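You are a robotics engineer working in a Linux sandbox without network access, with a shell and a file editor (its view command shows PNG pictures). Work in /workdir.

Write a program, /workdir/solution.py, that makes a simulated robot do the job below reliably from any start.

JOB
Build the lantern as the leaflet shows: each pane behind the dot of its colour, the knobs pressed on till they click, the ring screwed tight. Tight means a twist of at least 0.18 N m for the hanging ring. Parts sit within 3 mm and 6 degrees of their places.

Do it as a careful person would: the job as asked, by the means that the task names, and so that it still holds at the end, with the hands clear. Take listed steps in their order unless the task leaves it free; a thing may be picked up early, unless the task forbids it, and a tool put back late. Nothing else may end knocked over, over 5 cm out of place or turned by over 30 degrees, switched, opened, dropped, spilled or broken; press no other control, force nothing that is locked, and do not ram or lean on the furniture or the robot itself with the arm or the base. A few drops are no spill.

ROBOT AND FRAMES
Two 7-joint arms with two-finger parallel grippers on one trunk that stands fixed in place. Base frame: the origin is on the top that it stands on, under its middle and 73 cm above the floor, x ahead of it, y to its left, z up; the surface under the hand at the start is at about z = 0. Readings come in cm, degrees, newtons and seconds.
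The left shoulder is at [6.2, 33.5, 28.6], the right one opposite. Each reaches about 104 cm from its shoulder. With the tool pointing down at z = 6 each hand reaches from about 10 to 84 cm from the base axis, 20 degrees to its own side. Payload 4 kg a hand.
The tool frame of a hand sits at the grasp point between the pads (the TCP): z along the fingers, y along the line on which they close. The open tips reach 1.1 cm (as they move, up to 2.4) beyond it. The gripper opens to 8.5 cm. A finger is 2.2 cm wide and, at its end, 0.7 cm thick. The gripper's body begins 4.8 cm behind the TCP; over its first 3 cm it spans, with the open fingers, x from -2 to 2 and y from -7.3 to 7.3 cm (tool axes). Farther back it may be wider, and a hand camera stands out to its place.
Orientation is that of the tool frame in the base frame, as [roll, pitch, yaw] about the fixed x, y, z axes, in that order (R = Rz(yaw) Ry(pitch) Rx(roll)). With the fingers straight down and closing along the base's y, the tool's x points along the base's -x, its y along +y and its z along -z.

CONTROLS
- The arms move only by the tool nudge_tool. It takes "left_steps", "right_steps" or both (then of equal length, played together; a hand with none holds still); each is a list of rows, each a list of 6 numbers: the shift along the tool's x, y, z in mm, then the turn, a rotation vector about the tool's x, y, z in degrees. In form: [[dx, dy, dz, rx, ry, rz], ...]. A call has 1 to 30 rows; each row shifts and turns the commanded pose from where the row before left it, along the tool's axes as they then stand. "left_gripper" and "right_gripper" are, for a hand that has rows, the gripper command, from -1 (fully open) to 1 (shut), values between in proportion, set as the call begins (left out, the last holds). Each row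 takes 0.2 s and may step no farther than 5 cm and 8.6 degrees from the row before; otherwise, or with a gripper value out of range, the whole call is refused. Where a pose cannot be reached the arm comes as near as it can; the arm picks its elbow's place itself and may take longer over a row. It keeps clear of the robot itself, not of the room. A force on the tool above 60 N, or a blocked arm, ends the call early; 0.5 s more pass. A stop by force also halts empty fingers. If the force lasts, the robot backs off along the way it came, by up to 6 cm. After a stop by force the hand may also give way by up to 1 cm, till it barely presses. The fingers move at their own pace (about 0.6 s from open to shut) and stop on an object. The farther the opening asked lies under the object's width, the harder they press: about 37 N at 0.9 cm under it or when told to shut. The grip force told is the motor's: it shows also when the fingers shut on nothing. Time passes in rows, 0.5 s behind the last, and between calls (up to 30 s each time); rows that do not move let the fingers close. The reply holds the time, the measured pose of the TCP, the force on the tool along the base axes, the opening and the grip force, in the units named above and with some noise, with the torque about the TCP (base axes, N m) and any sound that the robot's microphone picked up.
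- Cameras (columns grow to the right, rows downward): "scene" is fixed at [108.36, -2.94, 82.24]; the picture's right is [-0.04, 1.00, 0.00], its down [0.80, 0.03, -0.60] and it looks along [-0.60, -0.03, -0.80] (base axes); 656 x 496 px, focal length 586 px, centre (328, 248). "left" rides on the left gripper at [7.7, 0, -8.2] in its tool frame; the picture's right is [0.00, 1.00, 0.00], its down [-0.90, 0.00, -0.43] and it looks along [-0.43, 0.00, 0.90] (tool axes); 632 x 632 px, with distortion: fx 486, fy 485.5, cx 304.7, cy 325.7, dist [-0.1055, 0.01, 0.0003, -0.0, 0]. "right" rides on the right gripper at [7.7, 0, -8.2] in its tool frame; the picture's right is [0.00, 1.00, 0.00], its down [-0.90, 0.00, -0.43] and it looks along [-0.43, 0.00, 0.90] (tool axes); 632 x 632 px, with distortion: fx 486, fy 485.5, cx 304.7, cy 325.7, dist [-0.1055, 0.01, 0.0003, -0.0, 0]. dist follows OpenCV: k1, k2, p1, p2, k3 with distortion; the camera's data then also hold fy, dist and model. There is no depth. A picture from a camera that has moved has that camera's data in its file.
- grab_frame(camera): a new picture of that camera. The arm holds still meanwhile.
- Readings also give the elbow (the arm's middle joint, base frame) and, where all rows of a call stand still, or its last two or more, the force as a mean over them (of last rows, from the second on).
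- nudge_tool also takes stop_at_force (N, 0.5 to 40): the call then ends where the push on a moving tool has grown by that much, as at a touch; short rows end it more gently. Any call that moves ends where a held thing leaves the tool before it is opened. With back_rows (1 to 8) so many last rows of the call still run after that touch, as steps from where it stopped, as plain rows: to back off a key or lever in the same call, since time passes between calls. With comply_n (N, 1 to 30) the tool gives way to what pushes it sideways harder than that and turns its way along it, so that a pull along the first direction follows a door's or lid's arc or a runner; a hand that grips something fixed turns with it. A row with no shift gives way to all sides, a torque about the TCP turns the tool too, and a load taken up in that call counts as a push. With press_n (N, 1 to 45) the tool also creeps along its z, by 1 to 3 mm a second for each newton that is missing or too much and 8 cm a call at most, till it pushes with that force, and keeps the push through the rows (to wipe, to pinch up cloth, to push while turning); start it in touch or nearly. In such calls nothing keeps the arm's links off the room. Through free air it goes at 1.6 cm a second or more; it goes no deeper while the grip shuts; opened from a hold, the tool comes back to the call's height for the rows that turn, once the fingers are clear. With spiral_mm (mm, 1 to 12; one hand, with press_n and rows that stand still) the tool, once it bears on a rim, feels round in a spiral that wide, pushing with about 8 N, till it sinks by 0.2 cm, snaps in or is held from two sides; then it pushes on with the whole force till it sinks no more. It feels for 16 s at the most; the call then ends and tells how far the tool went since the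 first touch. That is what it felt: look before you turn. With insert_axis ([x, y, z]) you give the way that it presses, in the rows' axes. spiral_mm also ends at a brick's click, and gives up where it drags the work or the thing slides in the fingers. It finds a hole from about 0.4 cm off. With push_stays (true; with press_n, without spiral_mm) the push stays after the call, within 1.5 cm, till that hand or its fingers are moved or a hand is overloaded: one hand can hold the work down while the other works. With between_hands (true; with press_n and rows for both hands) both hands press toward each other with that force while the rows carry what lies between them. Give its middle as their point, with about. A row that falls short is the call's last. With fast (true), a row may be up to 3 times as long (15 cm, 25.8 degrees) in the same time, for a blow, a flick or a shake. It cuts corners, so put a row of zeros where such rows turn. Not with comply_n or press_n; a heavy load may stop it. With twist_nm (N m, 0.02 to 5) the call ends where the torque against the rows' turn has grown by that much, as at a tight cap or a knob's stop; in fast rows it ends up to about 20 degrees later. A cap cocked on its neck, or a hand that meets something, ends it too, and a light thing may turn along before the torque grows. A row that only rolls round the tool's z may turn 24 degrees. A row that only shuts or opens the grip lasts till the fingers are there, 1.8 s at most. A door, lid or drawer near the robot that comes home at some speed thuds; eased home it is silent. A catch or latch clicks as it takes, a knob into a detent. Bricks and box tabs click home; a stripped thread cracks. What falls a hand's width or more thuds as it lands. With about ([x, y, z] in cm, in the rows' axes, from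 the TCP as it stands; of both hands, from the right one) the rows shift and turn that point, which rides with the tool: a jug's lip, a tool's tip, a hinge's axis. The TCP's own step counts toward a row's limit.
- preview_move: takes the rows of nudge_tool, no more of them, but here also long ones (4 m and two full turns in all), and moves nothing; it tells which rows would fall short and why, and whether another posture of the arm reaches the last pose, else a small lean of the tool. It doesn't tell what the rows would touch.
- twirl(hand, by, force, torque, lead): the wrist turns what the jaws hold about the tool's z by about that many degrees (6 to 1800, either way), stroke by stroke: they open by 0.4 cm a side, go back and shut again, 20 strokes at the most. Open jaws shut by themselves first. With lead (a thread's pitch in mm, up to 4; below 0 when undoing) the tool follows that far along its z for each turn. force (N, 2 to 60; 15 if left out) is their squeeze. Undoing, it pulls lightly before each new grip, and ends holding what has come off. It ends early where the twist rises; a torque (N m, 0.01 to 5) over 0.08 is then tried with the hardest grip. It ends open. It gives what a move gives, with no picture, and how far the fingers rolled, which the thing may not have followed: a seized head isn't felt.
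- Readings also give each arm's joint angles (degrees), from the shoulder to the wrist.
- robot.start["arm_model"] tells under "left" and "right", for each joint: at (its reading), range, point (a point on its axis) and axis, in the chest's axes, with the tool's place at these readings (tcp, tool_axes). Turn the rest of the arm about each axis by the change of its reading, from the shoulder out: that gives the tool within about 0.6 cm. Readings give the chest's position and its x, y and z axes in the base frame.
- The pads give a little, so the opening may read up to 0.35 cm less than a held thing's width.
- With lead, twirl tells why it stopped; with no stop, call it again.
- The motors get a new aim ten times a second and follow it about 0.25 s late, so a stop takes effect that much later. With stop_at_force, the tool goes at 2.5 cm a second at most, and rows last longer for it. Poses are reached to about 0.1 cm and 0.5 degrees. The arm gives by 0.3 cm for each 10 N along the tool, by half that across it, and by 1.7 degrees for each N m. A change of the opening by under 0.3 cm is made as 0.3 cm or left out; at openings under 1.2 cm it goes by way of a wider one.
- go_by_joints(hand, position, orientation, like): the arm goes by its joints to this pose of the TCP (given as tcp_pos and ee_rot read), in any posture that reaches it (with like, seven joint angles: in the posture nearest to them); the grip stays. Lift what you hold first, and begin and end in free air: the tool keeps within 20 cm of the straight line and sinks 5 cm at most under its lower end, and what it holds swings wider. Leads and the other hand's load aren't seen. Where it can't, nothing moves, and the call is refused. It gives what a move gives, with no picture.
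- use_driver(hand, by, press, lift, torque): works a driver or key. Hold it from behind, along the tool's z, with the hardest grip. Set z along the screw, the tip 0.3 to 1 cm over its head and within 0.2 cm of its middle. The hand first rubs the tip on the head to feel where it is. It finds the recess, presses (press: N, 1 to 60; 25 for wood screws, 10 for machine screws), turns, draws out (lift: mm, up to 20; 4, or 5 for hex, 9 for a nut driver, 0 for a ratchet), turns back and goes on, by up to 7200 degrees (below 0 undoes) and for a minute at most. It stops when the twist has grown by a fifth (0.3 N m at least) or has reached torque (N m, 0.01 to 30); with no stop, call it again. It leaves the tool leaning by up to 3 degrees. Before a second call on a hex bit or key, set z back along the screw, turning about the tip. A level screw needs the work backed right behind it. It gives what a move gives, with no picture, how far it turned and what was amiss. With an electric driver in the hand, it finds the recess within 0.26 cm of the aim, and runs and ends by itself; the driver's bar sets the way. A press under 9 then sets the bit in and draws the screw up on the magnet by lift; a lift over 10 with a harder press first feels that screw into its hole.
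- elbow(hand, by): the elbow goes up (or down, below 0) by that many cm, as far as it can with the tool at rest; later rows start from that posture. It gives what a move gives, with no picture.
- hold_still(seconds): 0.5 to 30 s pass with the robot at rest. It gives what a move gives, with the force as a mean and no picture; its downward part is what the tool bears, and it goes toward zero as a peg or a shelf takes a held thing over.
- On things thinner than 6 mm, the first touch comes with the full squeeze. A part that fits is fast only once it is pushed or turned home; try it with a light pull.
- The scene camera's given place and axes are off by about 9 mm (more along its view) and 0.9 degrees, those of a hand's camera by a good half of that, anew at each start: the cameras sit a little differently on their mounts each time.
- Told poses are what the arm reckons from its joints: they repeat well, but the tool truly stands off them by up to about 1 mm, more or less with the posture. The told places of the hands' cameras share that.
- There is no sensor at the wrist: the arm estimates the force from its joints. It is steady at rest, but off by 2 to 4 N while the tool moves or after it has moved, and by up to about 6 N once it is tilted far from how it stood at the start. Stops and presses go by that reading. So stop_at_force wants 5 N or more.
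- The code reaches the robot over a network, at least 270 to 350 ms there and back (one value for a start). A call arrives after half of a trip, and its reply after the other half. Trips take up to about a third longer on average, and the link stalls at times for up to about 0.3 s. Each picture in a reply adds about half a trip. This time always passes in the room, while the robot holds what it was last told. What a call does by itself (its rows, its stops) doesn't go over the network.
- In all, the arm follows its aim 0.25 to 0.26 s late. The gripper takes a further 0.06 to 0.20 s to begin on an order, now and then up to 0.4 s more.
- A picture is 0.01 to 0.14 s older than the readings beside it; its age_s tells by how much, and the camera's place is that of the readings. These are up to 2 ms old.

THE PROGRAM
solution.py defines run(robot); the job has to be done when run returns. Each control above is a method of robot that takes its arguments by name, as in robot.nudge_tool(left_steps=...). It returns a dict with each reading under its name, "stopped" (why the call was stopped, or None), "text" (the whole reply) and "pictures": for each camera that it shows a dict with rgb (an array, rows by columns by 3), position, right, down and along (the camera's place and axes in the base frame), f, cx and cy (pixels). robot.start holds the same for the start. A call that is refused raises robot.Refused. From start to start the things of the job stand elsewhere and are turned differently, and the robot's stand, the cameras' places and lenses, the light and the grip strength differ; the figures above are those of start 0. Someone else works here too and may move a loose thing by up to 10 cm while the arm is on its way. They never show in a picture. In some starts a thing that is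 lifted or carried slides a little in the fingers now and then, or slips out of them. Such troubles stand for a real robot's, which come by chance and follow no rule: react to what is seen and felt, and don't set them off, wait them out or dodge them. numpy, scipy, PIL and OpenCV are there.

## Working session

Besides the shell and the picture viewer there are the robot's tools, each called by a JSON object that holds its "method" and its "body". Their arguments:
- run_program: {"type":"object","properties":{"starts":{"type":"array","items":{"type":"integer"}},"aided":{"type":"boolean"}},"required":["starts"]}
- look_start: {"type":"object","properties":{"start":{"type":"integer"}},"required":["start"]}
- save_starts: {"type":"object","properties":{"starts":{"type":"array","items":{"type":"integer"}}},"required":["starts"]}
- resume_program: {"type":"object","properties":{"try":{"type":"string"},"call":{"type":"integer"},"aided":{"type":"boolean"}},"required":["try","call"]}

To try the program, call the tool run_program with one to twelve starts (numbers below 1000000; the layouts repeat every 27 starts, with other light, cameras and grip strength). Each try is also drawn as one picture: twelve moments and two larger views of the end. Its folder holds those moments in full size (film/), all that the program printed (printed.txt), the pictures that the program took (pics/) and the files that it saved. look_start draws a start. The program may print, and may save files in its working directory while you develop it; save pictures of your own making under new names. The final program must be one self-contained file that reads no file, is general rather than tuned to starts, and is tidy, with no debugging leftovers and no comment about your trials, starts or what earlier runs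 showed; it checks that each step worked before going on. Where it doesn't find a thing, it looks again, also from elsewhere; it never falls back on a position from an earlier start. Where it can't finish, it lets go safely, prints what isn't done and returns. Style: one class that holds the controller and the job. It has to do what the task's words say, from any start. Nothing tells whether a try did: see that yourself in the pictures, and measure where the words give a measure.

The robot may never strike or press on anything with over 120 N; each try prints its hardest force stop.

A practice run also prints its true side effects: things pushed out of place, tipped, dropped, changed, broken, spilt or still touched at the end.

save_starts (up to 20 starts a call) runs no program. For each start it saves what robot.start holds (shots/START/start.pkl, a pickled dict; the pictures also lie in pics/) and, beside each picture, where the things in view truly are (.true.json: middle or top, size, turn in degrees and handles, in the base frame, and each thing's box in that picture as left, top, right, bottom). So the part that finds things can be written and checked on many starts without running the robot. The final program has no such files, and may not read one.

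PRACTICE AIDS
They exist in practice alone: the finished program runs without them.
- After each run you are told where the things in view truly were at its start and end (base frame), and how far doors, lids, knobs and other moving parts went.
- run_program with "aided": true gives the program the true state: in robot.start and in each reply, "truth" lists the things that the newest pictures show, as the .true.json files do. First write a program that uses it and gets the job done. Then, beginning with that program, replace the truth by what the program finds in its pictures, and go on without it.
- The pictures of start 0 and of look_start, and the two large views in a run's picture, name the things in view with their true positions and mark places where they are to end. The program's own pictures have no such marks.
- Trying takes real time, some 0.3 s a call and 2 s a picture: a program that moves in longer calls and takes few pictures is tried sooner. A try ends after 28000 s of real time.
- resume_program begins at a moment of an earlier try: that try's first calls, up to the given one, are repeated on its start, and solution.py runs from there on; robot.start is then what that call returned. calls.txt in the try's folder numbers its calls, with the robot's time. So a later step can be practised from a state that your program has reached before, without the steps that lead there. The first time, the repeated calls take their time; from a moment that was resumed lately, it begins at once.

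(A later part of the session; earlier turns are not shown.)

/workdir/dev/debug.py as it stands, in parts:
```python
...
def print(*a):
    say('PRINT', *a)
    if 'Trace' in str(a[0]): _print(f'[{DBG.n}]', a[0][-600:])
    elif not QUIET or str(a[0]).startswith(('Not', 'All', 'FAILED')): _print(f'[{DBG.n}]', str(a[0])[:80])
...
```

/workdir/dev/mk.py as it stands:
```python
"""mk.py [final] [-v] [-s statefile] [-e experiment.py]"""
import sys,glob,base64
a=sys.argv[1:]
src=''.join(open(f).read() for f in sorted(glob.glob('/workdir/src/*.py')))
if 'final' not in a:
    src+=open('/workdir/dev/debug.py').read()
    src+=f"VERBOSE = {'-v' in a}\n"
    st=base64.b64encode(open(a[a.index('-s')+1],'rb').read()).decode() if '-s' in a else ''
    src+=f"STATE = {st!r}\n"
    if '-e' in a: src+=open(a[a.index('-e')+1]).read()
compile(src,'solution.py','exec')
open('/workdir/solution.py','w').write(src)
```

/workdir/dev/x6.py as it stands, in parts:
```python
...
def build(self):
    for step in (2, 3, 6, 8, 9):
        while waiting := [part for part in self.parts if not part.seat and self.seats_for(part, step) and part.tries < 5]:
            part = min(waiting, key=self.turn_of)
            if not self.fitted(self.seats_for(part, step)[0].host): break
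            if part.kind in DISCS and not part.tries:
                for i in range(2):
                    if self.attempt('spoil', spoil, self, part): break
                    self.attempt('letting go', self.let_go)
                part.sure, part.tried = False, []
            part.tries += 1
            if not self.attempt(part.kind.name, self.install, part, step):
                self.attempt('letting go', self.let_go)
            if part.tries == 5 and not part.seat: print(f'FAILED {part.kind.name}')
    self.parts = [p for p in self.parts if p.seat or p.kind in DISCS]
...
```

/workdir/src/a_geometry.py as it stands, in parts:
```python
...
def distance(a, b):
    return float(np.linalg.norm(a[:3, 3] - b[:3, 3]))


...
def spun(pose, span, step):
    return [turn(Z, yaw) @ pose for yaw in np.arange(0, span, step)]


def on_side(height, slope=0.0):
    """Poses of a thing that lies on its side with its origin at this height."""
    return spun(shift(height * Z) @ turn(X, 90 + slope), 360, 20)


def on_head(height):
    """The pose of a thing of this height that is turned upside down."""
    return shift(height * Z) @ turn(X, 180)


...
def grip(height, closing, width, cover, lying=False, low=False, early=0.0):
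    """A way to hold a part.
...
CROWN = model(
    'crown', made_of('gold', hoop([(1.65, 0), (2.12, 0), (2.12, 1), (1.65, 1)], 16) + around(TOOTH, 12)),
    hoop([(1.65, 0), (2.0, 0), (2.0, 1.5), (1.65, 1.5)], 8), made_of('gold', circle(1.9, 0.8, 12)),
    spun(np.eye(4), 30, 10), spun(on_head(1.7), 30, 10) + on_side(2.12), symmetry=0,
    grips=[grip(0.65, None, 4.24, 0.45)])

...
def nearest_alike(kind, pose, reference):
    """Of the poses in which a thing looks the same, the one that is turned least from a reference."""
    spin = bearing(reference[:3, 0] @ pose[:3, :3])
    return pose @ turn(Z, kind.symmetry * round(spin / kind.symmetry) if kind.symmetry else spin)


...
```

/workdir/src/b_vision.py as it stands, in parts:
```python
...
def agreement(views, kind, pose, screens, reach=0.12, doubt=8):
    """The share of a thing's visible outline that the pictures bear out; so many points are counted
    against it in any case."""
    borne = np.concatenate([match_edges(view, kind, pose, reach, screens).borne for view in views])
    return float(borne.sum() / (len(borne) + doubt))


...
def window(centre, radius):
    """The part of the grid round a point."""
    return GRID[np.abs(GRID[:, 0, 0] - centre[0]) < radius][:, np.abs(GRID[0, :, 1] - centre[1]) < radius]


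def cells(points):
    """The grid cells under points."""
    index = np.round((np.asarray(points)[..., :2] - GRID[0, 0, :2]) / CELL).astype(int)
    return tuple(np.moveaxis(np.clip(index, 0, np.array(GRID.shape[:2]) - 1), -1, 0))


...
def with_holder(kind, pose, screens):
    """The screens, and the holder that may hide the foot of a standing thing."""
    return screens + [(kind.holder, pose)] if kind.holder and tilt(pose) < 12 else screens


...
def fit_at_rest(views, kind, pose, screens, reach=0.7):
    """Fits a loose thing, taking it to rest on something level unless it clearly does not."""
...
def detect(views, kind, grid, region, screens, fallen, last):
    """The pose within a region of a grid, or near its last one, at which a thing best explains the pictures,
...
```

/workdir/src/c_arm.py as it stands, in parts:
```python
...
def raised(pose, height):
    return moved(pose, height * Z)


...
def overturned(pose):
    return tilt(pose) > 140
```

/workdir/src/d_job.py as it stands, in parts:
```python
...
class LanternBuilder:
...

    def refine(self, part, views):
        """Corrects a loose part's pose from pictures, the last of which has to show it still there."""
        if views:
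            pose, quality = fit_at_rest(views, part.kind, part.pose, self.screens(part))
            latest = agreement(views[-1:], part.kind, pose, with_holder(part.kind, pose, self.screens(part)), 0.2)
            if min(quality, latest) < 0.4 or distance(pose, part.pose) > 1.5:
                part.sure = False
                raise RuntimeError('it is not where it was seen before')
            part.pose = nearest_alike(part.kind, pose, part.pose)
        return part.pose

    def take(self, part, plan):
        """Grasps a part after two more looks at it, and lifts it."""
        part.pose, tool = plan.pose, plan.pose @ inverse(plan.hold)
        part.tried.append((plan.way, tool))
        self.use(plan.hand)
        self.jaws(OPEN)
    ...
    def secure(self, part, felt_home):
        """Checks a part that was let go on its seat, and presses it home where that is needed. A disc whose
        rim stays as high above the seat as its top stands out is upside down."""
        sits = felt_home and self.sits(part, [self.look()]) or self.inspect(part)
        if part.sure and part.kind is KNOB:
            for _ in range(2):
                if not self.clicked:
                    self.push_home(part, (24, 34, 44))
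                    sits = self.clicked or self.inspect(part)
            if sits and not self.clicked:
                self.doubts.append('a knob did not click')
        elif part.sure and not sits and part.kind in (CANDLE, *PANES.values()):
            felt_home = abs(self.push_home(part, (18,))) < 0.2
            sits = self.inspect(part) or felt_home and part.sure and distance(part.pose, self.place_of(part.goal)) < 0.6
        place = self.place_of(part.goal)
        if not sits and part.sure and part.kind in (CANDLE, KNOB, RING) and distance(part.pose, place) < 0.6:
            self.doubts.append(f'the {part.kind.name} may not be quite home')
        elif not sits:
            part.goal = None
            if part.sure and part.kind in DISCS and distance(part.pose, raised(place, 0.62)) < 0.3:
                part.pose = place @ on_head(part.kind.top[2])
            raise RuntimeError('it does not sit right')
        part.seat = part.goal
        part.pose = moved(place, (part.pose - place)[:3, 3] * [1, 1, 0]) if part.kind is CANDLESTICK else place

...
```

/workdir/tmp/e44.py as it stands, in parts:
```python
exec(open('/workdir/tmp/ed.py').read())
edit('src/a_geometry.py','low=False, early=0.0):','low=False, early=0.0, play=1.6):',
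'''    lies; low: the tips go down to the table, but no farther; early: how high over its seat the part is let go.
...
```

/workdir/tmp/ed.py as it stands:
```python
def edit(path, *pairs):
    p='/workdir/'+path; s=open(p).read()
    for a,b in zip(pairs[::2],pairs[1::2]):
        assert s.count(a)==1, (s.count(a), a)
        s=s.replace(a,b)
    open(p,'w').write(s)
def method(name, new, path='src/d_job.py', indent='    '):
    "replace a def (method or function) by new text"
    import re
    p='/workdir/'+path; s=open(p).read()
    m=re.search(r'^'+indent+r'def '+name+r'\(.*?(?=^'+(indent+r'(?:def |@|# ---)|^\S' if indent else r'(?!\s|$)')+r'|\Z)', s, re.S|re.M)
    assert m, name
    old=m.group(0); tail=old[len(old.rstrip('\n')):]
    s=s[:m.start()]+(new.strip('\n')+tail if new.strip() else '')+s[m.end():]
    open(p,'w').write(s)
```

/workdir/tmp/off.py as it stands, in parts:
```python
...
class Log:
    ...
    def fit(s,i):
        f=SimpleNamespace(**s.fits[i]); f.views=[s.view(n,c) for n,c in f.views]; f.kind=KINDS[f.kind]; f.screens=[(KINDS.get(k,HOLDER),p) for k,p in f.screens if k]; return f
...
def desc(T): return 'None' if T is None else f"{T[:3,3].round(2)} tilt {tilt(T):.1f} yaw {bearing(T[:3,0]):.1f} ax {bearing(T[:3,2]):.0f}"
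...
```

```bash
cd /workdir; cat > tmp/t46.py <<'E'
exec(open('/workdir/tmp/off.py').read())
CROWN.falls=on_side(2.12)
for run in sorted(glob.glob('runs/034*'))+['runs/026_start148','runs/032_start1014']:
    L=Log(run[5:])
    c=[i for i,f in enumerate(L.fits) if f['kind']=='crown' and f['slack'][0]==1 and len(f['views'])==3]
    f=L.fit(max(c,key=lambda i:L.fits[i]['q'])); g=window(f.out[:3,3],20)
    p,q=detect(f.views,CROWN,g,(L.table.top&(L.table.heights<2))[cells(g)],f.screens,True,None)
    f2=L.fit(next(i for i,h in enumerate(L.fits) if i>max(c) and h['kind']=='crown' and len(h['views'])==2))
    p1,q1=fit_at_rest(f2.views[:1],CROWN,p,f2.screens); p2,q2=fit_at_rest(f2.views,CROWN,p1,f2.screens)
    print(run[5:],'F' if overturned(f.out) else 'U',desc(p),'%.2f |'%q,'%.2f |'%q1,desc(p2),'%.2f latest %.2f'%(q2,agreement(f2.views[1:],CROWN,p2,f2.screens,0.2)),flush=True)
E
timeout 570 python3 tmp/t46.py
```

```text
034_start1001 F [ 61.21 -19.08   0.74] tilt 0.0 yaw 11.9 ax 177 0.91 | 0.86 | [ 61.19 -19.13   0.6 ] tilt 2.3 yaw 11.0 ax 21 0.66 latest 0.55
034_start1014 F [ 60.96 -18.82   0.73] tilt 0.0 yaw 2.7 ax 143 0.92 | 0.87 | [ 60.96 -18.82   0.61] tilt 2.8 yaw -0.3 ax 18 0.69 latest 0.57
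034_start1030 F [27.08 24.79  0.72] tilt 0.0 yaw 6.2 ax -145 0.90 | 0.84 | [27.11 24.81  0.68] tilt 0.0 yaw -0.7 ax 27 0.54 latest 0.35
034_start1063 F [ 47.18 -12.11   0.75] tilt 0.0 yaw 9.3 ax -92 0.91 | 0.84 | [ 47.18 -12.11   0.61] tilt 1.9 yaw 10.9 ax -3 0.67 latest 0.57
034_start1064 F [ 45.92 -16.85   0.76] tilt 0.0 yaw 8.5 ax -100 0.92 | 0.86 | [ 45.95 -16.78   0.79] tilt 0.0 yaw 9.6 ax -178 0.87 latest 0.86
034_start1070 F [49.55 12.84  0.74] tilt 0.0 yaw 21.3 ax 120 0.91 | 0.84 | [49.51 12.78  0.54] tilt 3.2 yaw 20.1 ax 11 0.67 latest 0.56
026_start148 U [26.45 24.42  0.8 ] tilt 0.0 yaw -0.5 ax -133 0.91 | 0.94 | [26.44 24.39  0.82] tilt 0.0 yaw -2.2 ax -67 0.86 latest 0.78
032_start1014 U [56.   13.88  0.83] tilt 0.0 yaw -10.1 ax 169 0.91 | 0.93 | [56.01 13.86  0.82] tilt 0.0 yaw -10.2 ax -68 0.90 latest 0.85
```

```bash
cd /workdir; cat > tmp/e45.py <<'E'
exec(open('/workdir/tmp/ed.py').read())
edit('src/a_geometry.py',
'''    spun(np.eye(4), 30, 10), spun(on_head(1.7), 30, 10) + on_side(2.12), symmetry=0,
    grips=[grip(0.65, None, 4.24, 0.45)])''',
'''    spun(np.eye(4), 30, 10), on_side(2.12), symmetry=0, grips=[grip(0.65, None, 4.24, 0.45)])''')
edit('src/d_job.py','raised(place, 0.62)) < 0.3','raised(place, 0.75)) < 0.42')
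method('refine','''
    def refine(self, part, views):
        """Corrects a loose part's pose from pictures, the last of which has to show it still there, and the
        same way up."""
        if views:
            kind, screens = part.kind, self.screens(part)
            pose, quality = fit_at_rest(views, kind, part.pose, screens)
            latest = agreement(views[-1:], kind, pose, with_holder(kind, pose, screens), 0.2)
            other_way_up = (kind.underside and len(views) > 1
                            and fit_at_rest(views, kind, pose @ on_head(kind.top[2]), screens)[1] > quality + 0.05)
            if min(quality, latest) < 0.4 or distance(pose, part.pose) > 1.5 or other_way_up:
                part.sure = False
                raise RuntimeError('it is not where it was seen before')
            part.pose = nearest_alike(kind, pose, part.pose)
        return part.pose
''')
E
python3 tmp/e45.py; awk 'length>120{print FILENAME": "FNR}' src/*.py; sed -i 's/part.tries < 5\]/part.tries < 8]/; s/part.tries == 5/part.tries == 8/' dev/x6.py; python3 dev/mk.py -e dev/x6.py; cp -r src tmp/src_bak_036
```

```text
(no output)
```

{"method": "run_program", "body": {"starts": [50006,50017,1030,130]}}

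```text
start 50006: the program ran to its end; ended at 1343 s after 466 calls; force stops 0; side effects: none; picture: runs/036_start50006/film.png
truly, at the start (base frame, cm): lantern frame middle [47.8, -9.9, 7.6], turned -135.0 degrees; lantern candlestick middle [33.0, 2.6, 1.9], turned 4.0 degrees; drip pan middle [57.8, 11.8, 1.4], turned 90.0 degrees; lantern candle middle [44.8, 13.8, 3.3], turned 163.0 degrees; red lantern pane middle [47.7, -34.5, 6.8], turned 90.0 degrees; yellow lantern pane middle [41.9, -41.5, 6.8], turned 90.0 degrees; green lantern pane middle [53.5, -31.5, 6.8], turned 90.0 degrees; blue lantern pane middle [47.7, -44.5, 6.8], turned 90.0 degrees; red lantern pane middle [36.1, -34.5, 6.8], turned 90.0 degrees; yellow lantern pane middle [53.5, -41.5, 6.8], turned 90.0 degrees; green lantern pane middle [41.9, -31.5, 6.8], turned 90.0 degrees; blue lantern pane middle [36.1, -44.5, 6.8], turned 90.0 degrees; lantern roof middle [38.8, 33.7, 4.9], turned -52.0 degrees; lantern crown middle [37.6, 17.3, 1.7], turned 123.0 degrees; smoke hood middle [55.6, 31.7, 1.4], turned 174.0 degrees; acorn knob middle [61.3, -29.9, 1.5], turned -144.0 degrees
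truly, at the end (base frame, cm): lantern frame middle [47.8, -9.9, 7.6], turned -135.0 degrees; lantern candlestick middle [47.8, -9.9, 5.6], turned -123.0 degrees; drip pan middle [47.9, -9.9, 7.7], turned -149.0 degrees; lantern candle middle [44.8, 13.8, 3.3], turned 163.0 degrees; red lantern pane middle [47.7, -34.5, 6.8], turned 90.0 degrees; yellow lantern pane middle [41.9, -41.5, 6.8], turned 90.0 degrees; green lantern pane middle [53.5, -31.5, 6.8], turned 90.0 degrees; blue lantern pane middle [47.7, -44.5, 6.8], turned 90.0 degrees; red lantern pane middle [36.1, -34.5, 6.8], turned 90.0 degrees; yellow lantern pane middle [53.5, -41.5, 6.8], turned 90.0 degrees; green lantern pane middle [41.9, -31.5, 6.8], turned 90.0 degrees; blue lantern pane middle [36.1, -44.5, 6.8], turned 90.0 degrees; lantern roof middle [47.9, -9.9, 18.1], turned -45.0 degrees; lantern crown middle [47.9, -10.0, 18.8], turned 106.0 degrees; smoke hood middle [48.0, -9.9, 20.8], turned 175.0 degrees; acorn knob middle [61.3, -29.9, 1.5], turned -144.0 degrees
[88] candlestick: it is not where it was seen before
[150] SPOILED
[255] SPOILED
[297] crown: it does not sit right
[375] SPOILED
[417] smoke hood: it does not sit right
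[457] All parts are fitted.

start 50017: the program ran to its end; ended at 1298 s after 439 calls; force stops 0; side effects: none; picture: runs/036_start50017/film.png
truly, at the start (base frame, cm): lantern frame middle [45.5, -2.4, 7.6], turned 168.0 degrees; lantern candlestick middle [30.1, 17.5, 4.6], turned 21.0 degrees; drip pan middle [39.6, 20.9, 1.4], turned 135.0 degrees; lantern candle middle [29.6, 10.0, 3.3], turned 135.0 degrees; red lantern pane middle [65.2, -19.0, 6.8], turned 135.0 degrees; yellow lantern pane middle [66.0, -28.0, 6.8], turned 135.0 degrees; green lantern pane middle [67.2, -12.7, 6.8], turned 135.0 degrees; blue lantern pane middle [72.3, -26.0, 6.8], turned 135.0 degrees; red lantern pane middle [57.0, -27.2, 6.8], turned 135.0 degrees; yellow lantern pane middle [74.2, -19.8, 6.8], turned 135.0 degrees; green lantern pane middle [59.0, -20.9, 6.8], turned 135.0 degrees; blue lantern pane middle [64.1, -34.2, 6.8], turned 135.0 degrees; lantern roof middle [11.7, 16.8, 5.0], turned -136.0 degrees; lantern crown middle [26.7, 24.4, 1.7], turned 28.0 degrees; smoke hood middle [21.4, 29.1, 1.4], turned -150.0 degrees; acorn knob middle [69.6, -6.7, 1.9], turned 135.0 degrees
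truly, at the end (base frame, cm): lantern frame middle [45.0, -2.4, 7.6], turned 168.0 degrees; lantern candlestick middle [45.0, -2.4, 5.6], turned -54.0 degrees; lantern candle middle [29.6, 10.0, 3.3], turned 135.0 degrees; red lantern pane middle [65.2, -19.0, 6.8], turned 135.0 degrees; yellow lantern pane middle [66.0, -28.0, 6.8], turned 135.0 degrees; green lantern pane middle [67.2, -12.7, 6.8], turned 135.0 degrees; blue lantern pane middle [72.3, -26.0, 6.8], turned 135.0 degrees; red lantern pane middle [57.0, -27.2, 6.8], turned 135.0 degrees; yellow lantern pane middle [74.2, -19.8, 6.8], turned 135.0 degrees; green lantern pane middle [59.0, -20.9, 6.8], turned 135.0 degrees; blue lantern pane middle [64.1, -34.2, 6.8], turned 135.0 degrees; lantern roof middle [45.0, -2.5, 18.1], turned 168.0 degrees; lantern crown middle [45.1, -2.5, 18.8], turned -163.0 degrees; smoke hood middle [45.0, -2.5, 20.8], turned -11.0 degrees; acorn knob middle [69.6, -6.7, 1.9], turned 135.0 degrees; acorn knob middle [74.8, -11.6, 1.5], turned -76.0 degrees
[126] SPOILED
[231] SPOILED
[274] crown: it does not sit right
[351] SPOILED
[395] smoke hood: it does not sit right
[435] All parts are fitted.

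start 1030: the program ran to its end; ended at 1269 s after 419 calls; force stops 0; side effects: none; picture: runs/036_start1030/film.png
truly, at the start (base frame, cm): lantern frame middle [52.4, -10.0, 7.6], turned 28.0 degrees; lantern candlestick middle [50.5, 9.4, 4.6], turned 153.0 degrees; drip pan middle [60.1, 9.7, 1.4], turned 93.0 degrees; lantern candle middle [45.4, 8.2, 3.3], turned 93.0 degrees; red lantern pane middle [47.7, -34.5, 6.8], turned 90.0 degrees; yellow lantern pane middle [41.9, -41.5, 6.8], turned 90.0 degrees; green lantern pane middle [53.5, -31.5, 6.8], turned 90.0 degrees; blue lantern pane middle [47.7, -44.5, 6.8], turned 90.0 degrees; red lantern pane middle [36.1, -34.5, 6.8], turned 90.0 degrees; yellow lantern pane middle [53.5, -41.5, 6.8], turned 90.0 degrees; green lantern pane middle [41.9, -31.5, 6.8], turned 90.0 degrees; blue lantern pane middle [36.1, -44.5, 6.8], turned 90.0 degrees; lantern roof middle [42.7, 31.7, 4.9], turned -81.0 degrees; lantern crown middle [57.7, 39.3, 0.9], turned -15.0 degrees; smoke hood middle [60.8, 19.7, 1.4], turned 68.0 degrees; acorn knob middle [59.5, -29.0, 1.9], turned 90.0 degrees
truly, at the end (base frame, cm): lantern frame middle [52.4, -10.0, 7.6], turned 28.0 degrees; lantern candlestick middle [52.4, -10.0, 5.6], turned -104.0 degrees; drip pan middle [52.4, -10.0, 7.7], turned -128.0 degrees; lantern candle middle [45.4, 8.2, 3.3], turned 93.0 degrees; red lantern pane middle [47.7, -34.5, 6.8], turned 90.0 degrees; yellow lantern pane middle [41.9, -41.5, 6.8], turned 90.0 degrees; green lantern pane middle [53.5, -31.5, 6.8], turned 90.0 degrees; blue lantern pane middle [47.7, -44.5, 6.8], turned 90.0 degrees; red lantern pane middle [36.1, -34.5, 6.8], turned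 90.0 degrees; yellow lantern pane middle [53.5, -41.5, 6.8], turned 90.0 degrees; green lantern pane middle [41.9, -31.5, 6.8], turned 90.0 degrees; blue lantern pane middle [36.1, -44.5, 6.8], turned 90.0 degrees; lantern roof middle [52.4, -10.1, 18.1], turned -62.0 degrees; lantern crown middle [52.4, -10.0, 18.8], turned -82.0 degrees; smoke hood middle [52.5, -10.1, 20.8], turned -84.0 degrees; acorn knob middle [59.5, -29.0, 1.9], turned 90.0 degrees
[114] SPOILED
[219] SPOILED
[262] crown: it does not sit right
[336] SPOILED
[379] smoke hood: it does not sit right
[415] All parts are fitted.

start 130: the program ran to its end; ended at 1267 s after 433 calls; force stops 0; side effects: none; picture: runs/036_start130/film.png
truly, at the start (base frame, cm): lantern frame middle [48.1, -5.6, 7.6], turned 34.0 degrees; lantern candlestick middle [37.5, 13.9, 4.6], turned -92.0 degrees; drip pan middle [42.5, 21.3, 1.4], turned 129.0 degrees; lantern candle middle [31.1, 9.6, 3.3], turned 135.0 degrees; red lantern pane middle [65.2, -19.0, 6.8], turned 135.0 degrees; yellow lantern pane middle [66.0, -28.0, 6.8], turned 135.0 degrees; green lantern pane middle [67.2, -12.7, 6.8], turned 135.0 degrees; blue lantern pane middle [72.3, -26.0, 6.8], turned 135.0 degrees; red lantern pane middle [57.0, -27.2, 6.8], turned 135.0 degrees; yellow lantern pane middle [74.2, -19.8, 6.8], turned 135.0 degrees; green lantern pane middle [59.0, -20.9, 6.8], turned 135.0 degrees; blue lantern pane middle [64.1, -34.2, 6.8], turned 135.0 degrees; lantern roof middle [15.3, 18.0, 5.0], turned 8.0 degrees; lantern crown middle [23.0, 39.8, 0.9], turned -131.0 degrees; smoke hood middle [32.3, 22.6, 1.4], turned -42.0 degrees; acorn knob middle [69.6, -6.7, 1.9], turned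 135.0 degrees
truly, at the end (base frame, cm): lantern frame middle [48.1, -5.6, 7.6], turned 34.0 degrees; lantern candlestick middle [48.1, -5.6, 5.6], turned -118.0 degrees; drip pan middle [48.2, -5.5, 7.7], turned 35.0 degrees; lantern candle middle [31.1, 9.6, 3.3], turned 135.0 degrees; red lantern pane middle [65.2, -19.0, 6.8], turned 135.0 degrees; yellow lantern pane middle [66.0, -28.0, 6.8], turned 135.0 degrees; green lantern pane middle [67.2, -12.7, 6.8], turned 135.0 degrees; blue lantern pane middle [72.3, -26.0, 6.8], turned 135.0 degrees; red lantern pane middle [57.0, -27.2, 6.8], turned 135.0 degrees; yellow lantern pane middle [74.2, -19.8, 6.8], turned 135.0 degrees; green lantern pane middle [59.0, -20.9, 6.8], turned 135.0 degrees; blue lantern pane middle [64.1, -34.2, 6.8], turned 135.0 degrees; lantern roof middle [48.2, -5.7, 18.1], turned 124.0 degrees; lantern crown middle [48.1, -5.7, 18.8], turned -131.0 degrees; smoke hood middle [48.2, -5.7, 20.8], turned 119.0 degrees; acorn knob middle [69.6, -6.7, 1.9], turned 135.0 degrees
[119] SPOILED
[225] SPOILED
[268] crown: it does not sit right
[343] SPOILED
[386] smoke hood: it does not sit right
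[425] All parts are fitted.
```

```bash
cd /workdir && ls && diff -r src tmp/src_bak_036 && echo same; wc -l src/*.py; cat dev/mk.py; ls tries | tail -8
```

```text
dev
pics
runs
shots
solution.py
src
start0
tmp
same
  351 src/a_geometry.py
  365 src/b_vision.py
  123 src/c_arm.py
 1071 src/d_job.py
 1910 total
"""mk.py [final] [-v] [-s statefile] [-e experiment.py]"""
import sys,glob,base64
a=sys.argv[1:]
src=''.join(open(f).read() for f in sorted(glob.glob('/workdir/src/*.py')))
if 'final' not in a:
    src+=open('/workdir/dev/debug.py').read()
    src+=f"VERBOSE = {'-v' in a}\n"
    st=base64.b64encode(open(a[a.index('-s')+1],'rb').read()).decode() if '-s' in a else ''
    src+=f"STATE = {st!r}\n"
    if '-e' in a: src+=open(a[a.index('-e')+1]).read()
compile(src,'solution.py','exec')
open('/workdir/solution.py','w').write(src)ls: cannot access 'tries': No such file or directory
```

```bash
cd /workdir && cat tmp/lg.sh; cat tmp/v5.py; for d in tries/036_*; do echo == $d; cat $d/printed.txt | tail -15; done
```

```text
#!/bin/bash
# lg.sh run from to [grep]
awk -F'[][]' -v a=$2 -v b=$3 '$2>=a && $2<=b' /workdir/runs/$1*/log.txt | grep -v "so far" | grep -E "${4:-.}" | sed -E "s/'insert_axis': \[[^]]*\]//; s/nudge_tool/n/; s/go_by_joints \{[^}]*\}/GO/; s/'stop_at_force'/sf/; s/(_gripper': -?[01]\.[0-9]{2})[0-9]*/\1/; s/\[[0-9.]+s cpu.*//; s/ +/ /g; s/, / /g" | cut -c1-${W:-170}
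exec(open('/workdir/tmp/off.py').read())
# for each run: closest empty-handed views of pan, candle, crown, hood
def crop(v,pt,r,tag):
    c=to_pixels(v,project(v,pt[None]))[0]; h=int(r*v.focus[0]/np.linalg.norm(v.camera[:3,3]-pt))
    im=cv2.getRectSubPix(v.rgb[:,:,::-1].copy(),(2*h,2*h),(float(c[0]),float(c[1]))); im=cv2.resize(im,(195,195),interpolation=cv2.INTER_AREA)
    cv2.putText(im,tag,(3,12),0,.42,(0,0,255),1); return im
ims=[]
for run,(x,y) in eval(sys.argv[1]).items():
    d=glob.glob(f'runs/{sys.argv[2]}_start{run}')[0]; fs=sorted(glob.glob(d+'/pics/*.json'),key=lambda f:int(os.path.basename(f).split('_')[0]))
    near=[]
    for f in fs:
        c=json.load(open(f))
        if 'scene' in f: continue
        t=pose_of(c['position'],np.array(c['down']),np.array(c['along']))@inverse(CAMERA_MOUNT)
        near.append((f.replace('.json','.png'),np.hypot(t[0,3]-x,t[1,3]-y),t[2,3]))
    def pick(z0,z1,k=-1):
        c=[f for f,r,z in near if r<3.3 and z0<z<z1]; return c[k] if c else None
    for nm,f,z,r in (('candle',pick(15.2,17.2),9.5,4.2),('crown',pick(22.0,23.8),19,3.6),('hood',pick(24.2,25.7),20.7,3.6),('end',near[-1][0],22,4)):
        ims.append(crop(mkview(f),np.array([x,y,z]),r,f'{run} {nm} {os.path.basename(f)[:4]}') if f else np.zeros((195,195,3),np.uint8))
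grid(ims,8)
== tries/036_*cat: 'tries/036_*/printed.txt': No such file or directory
```

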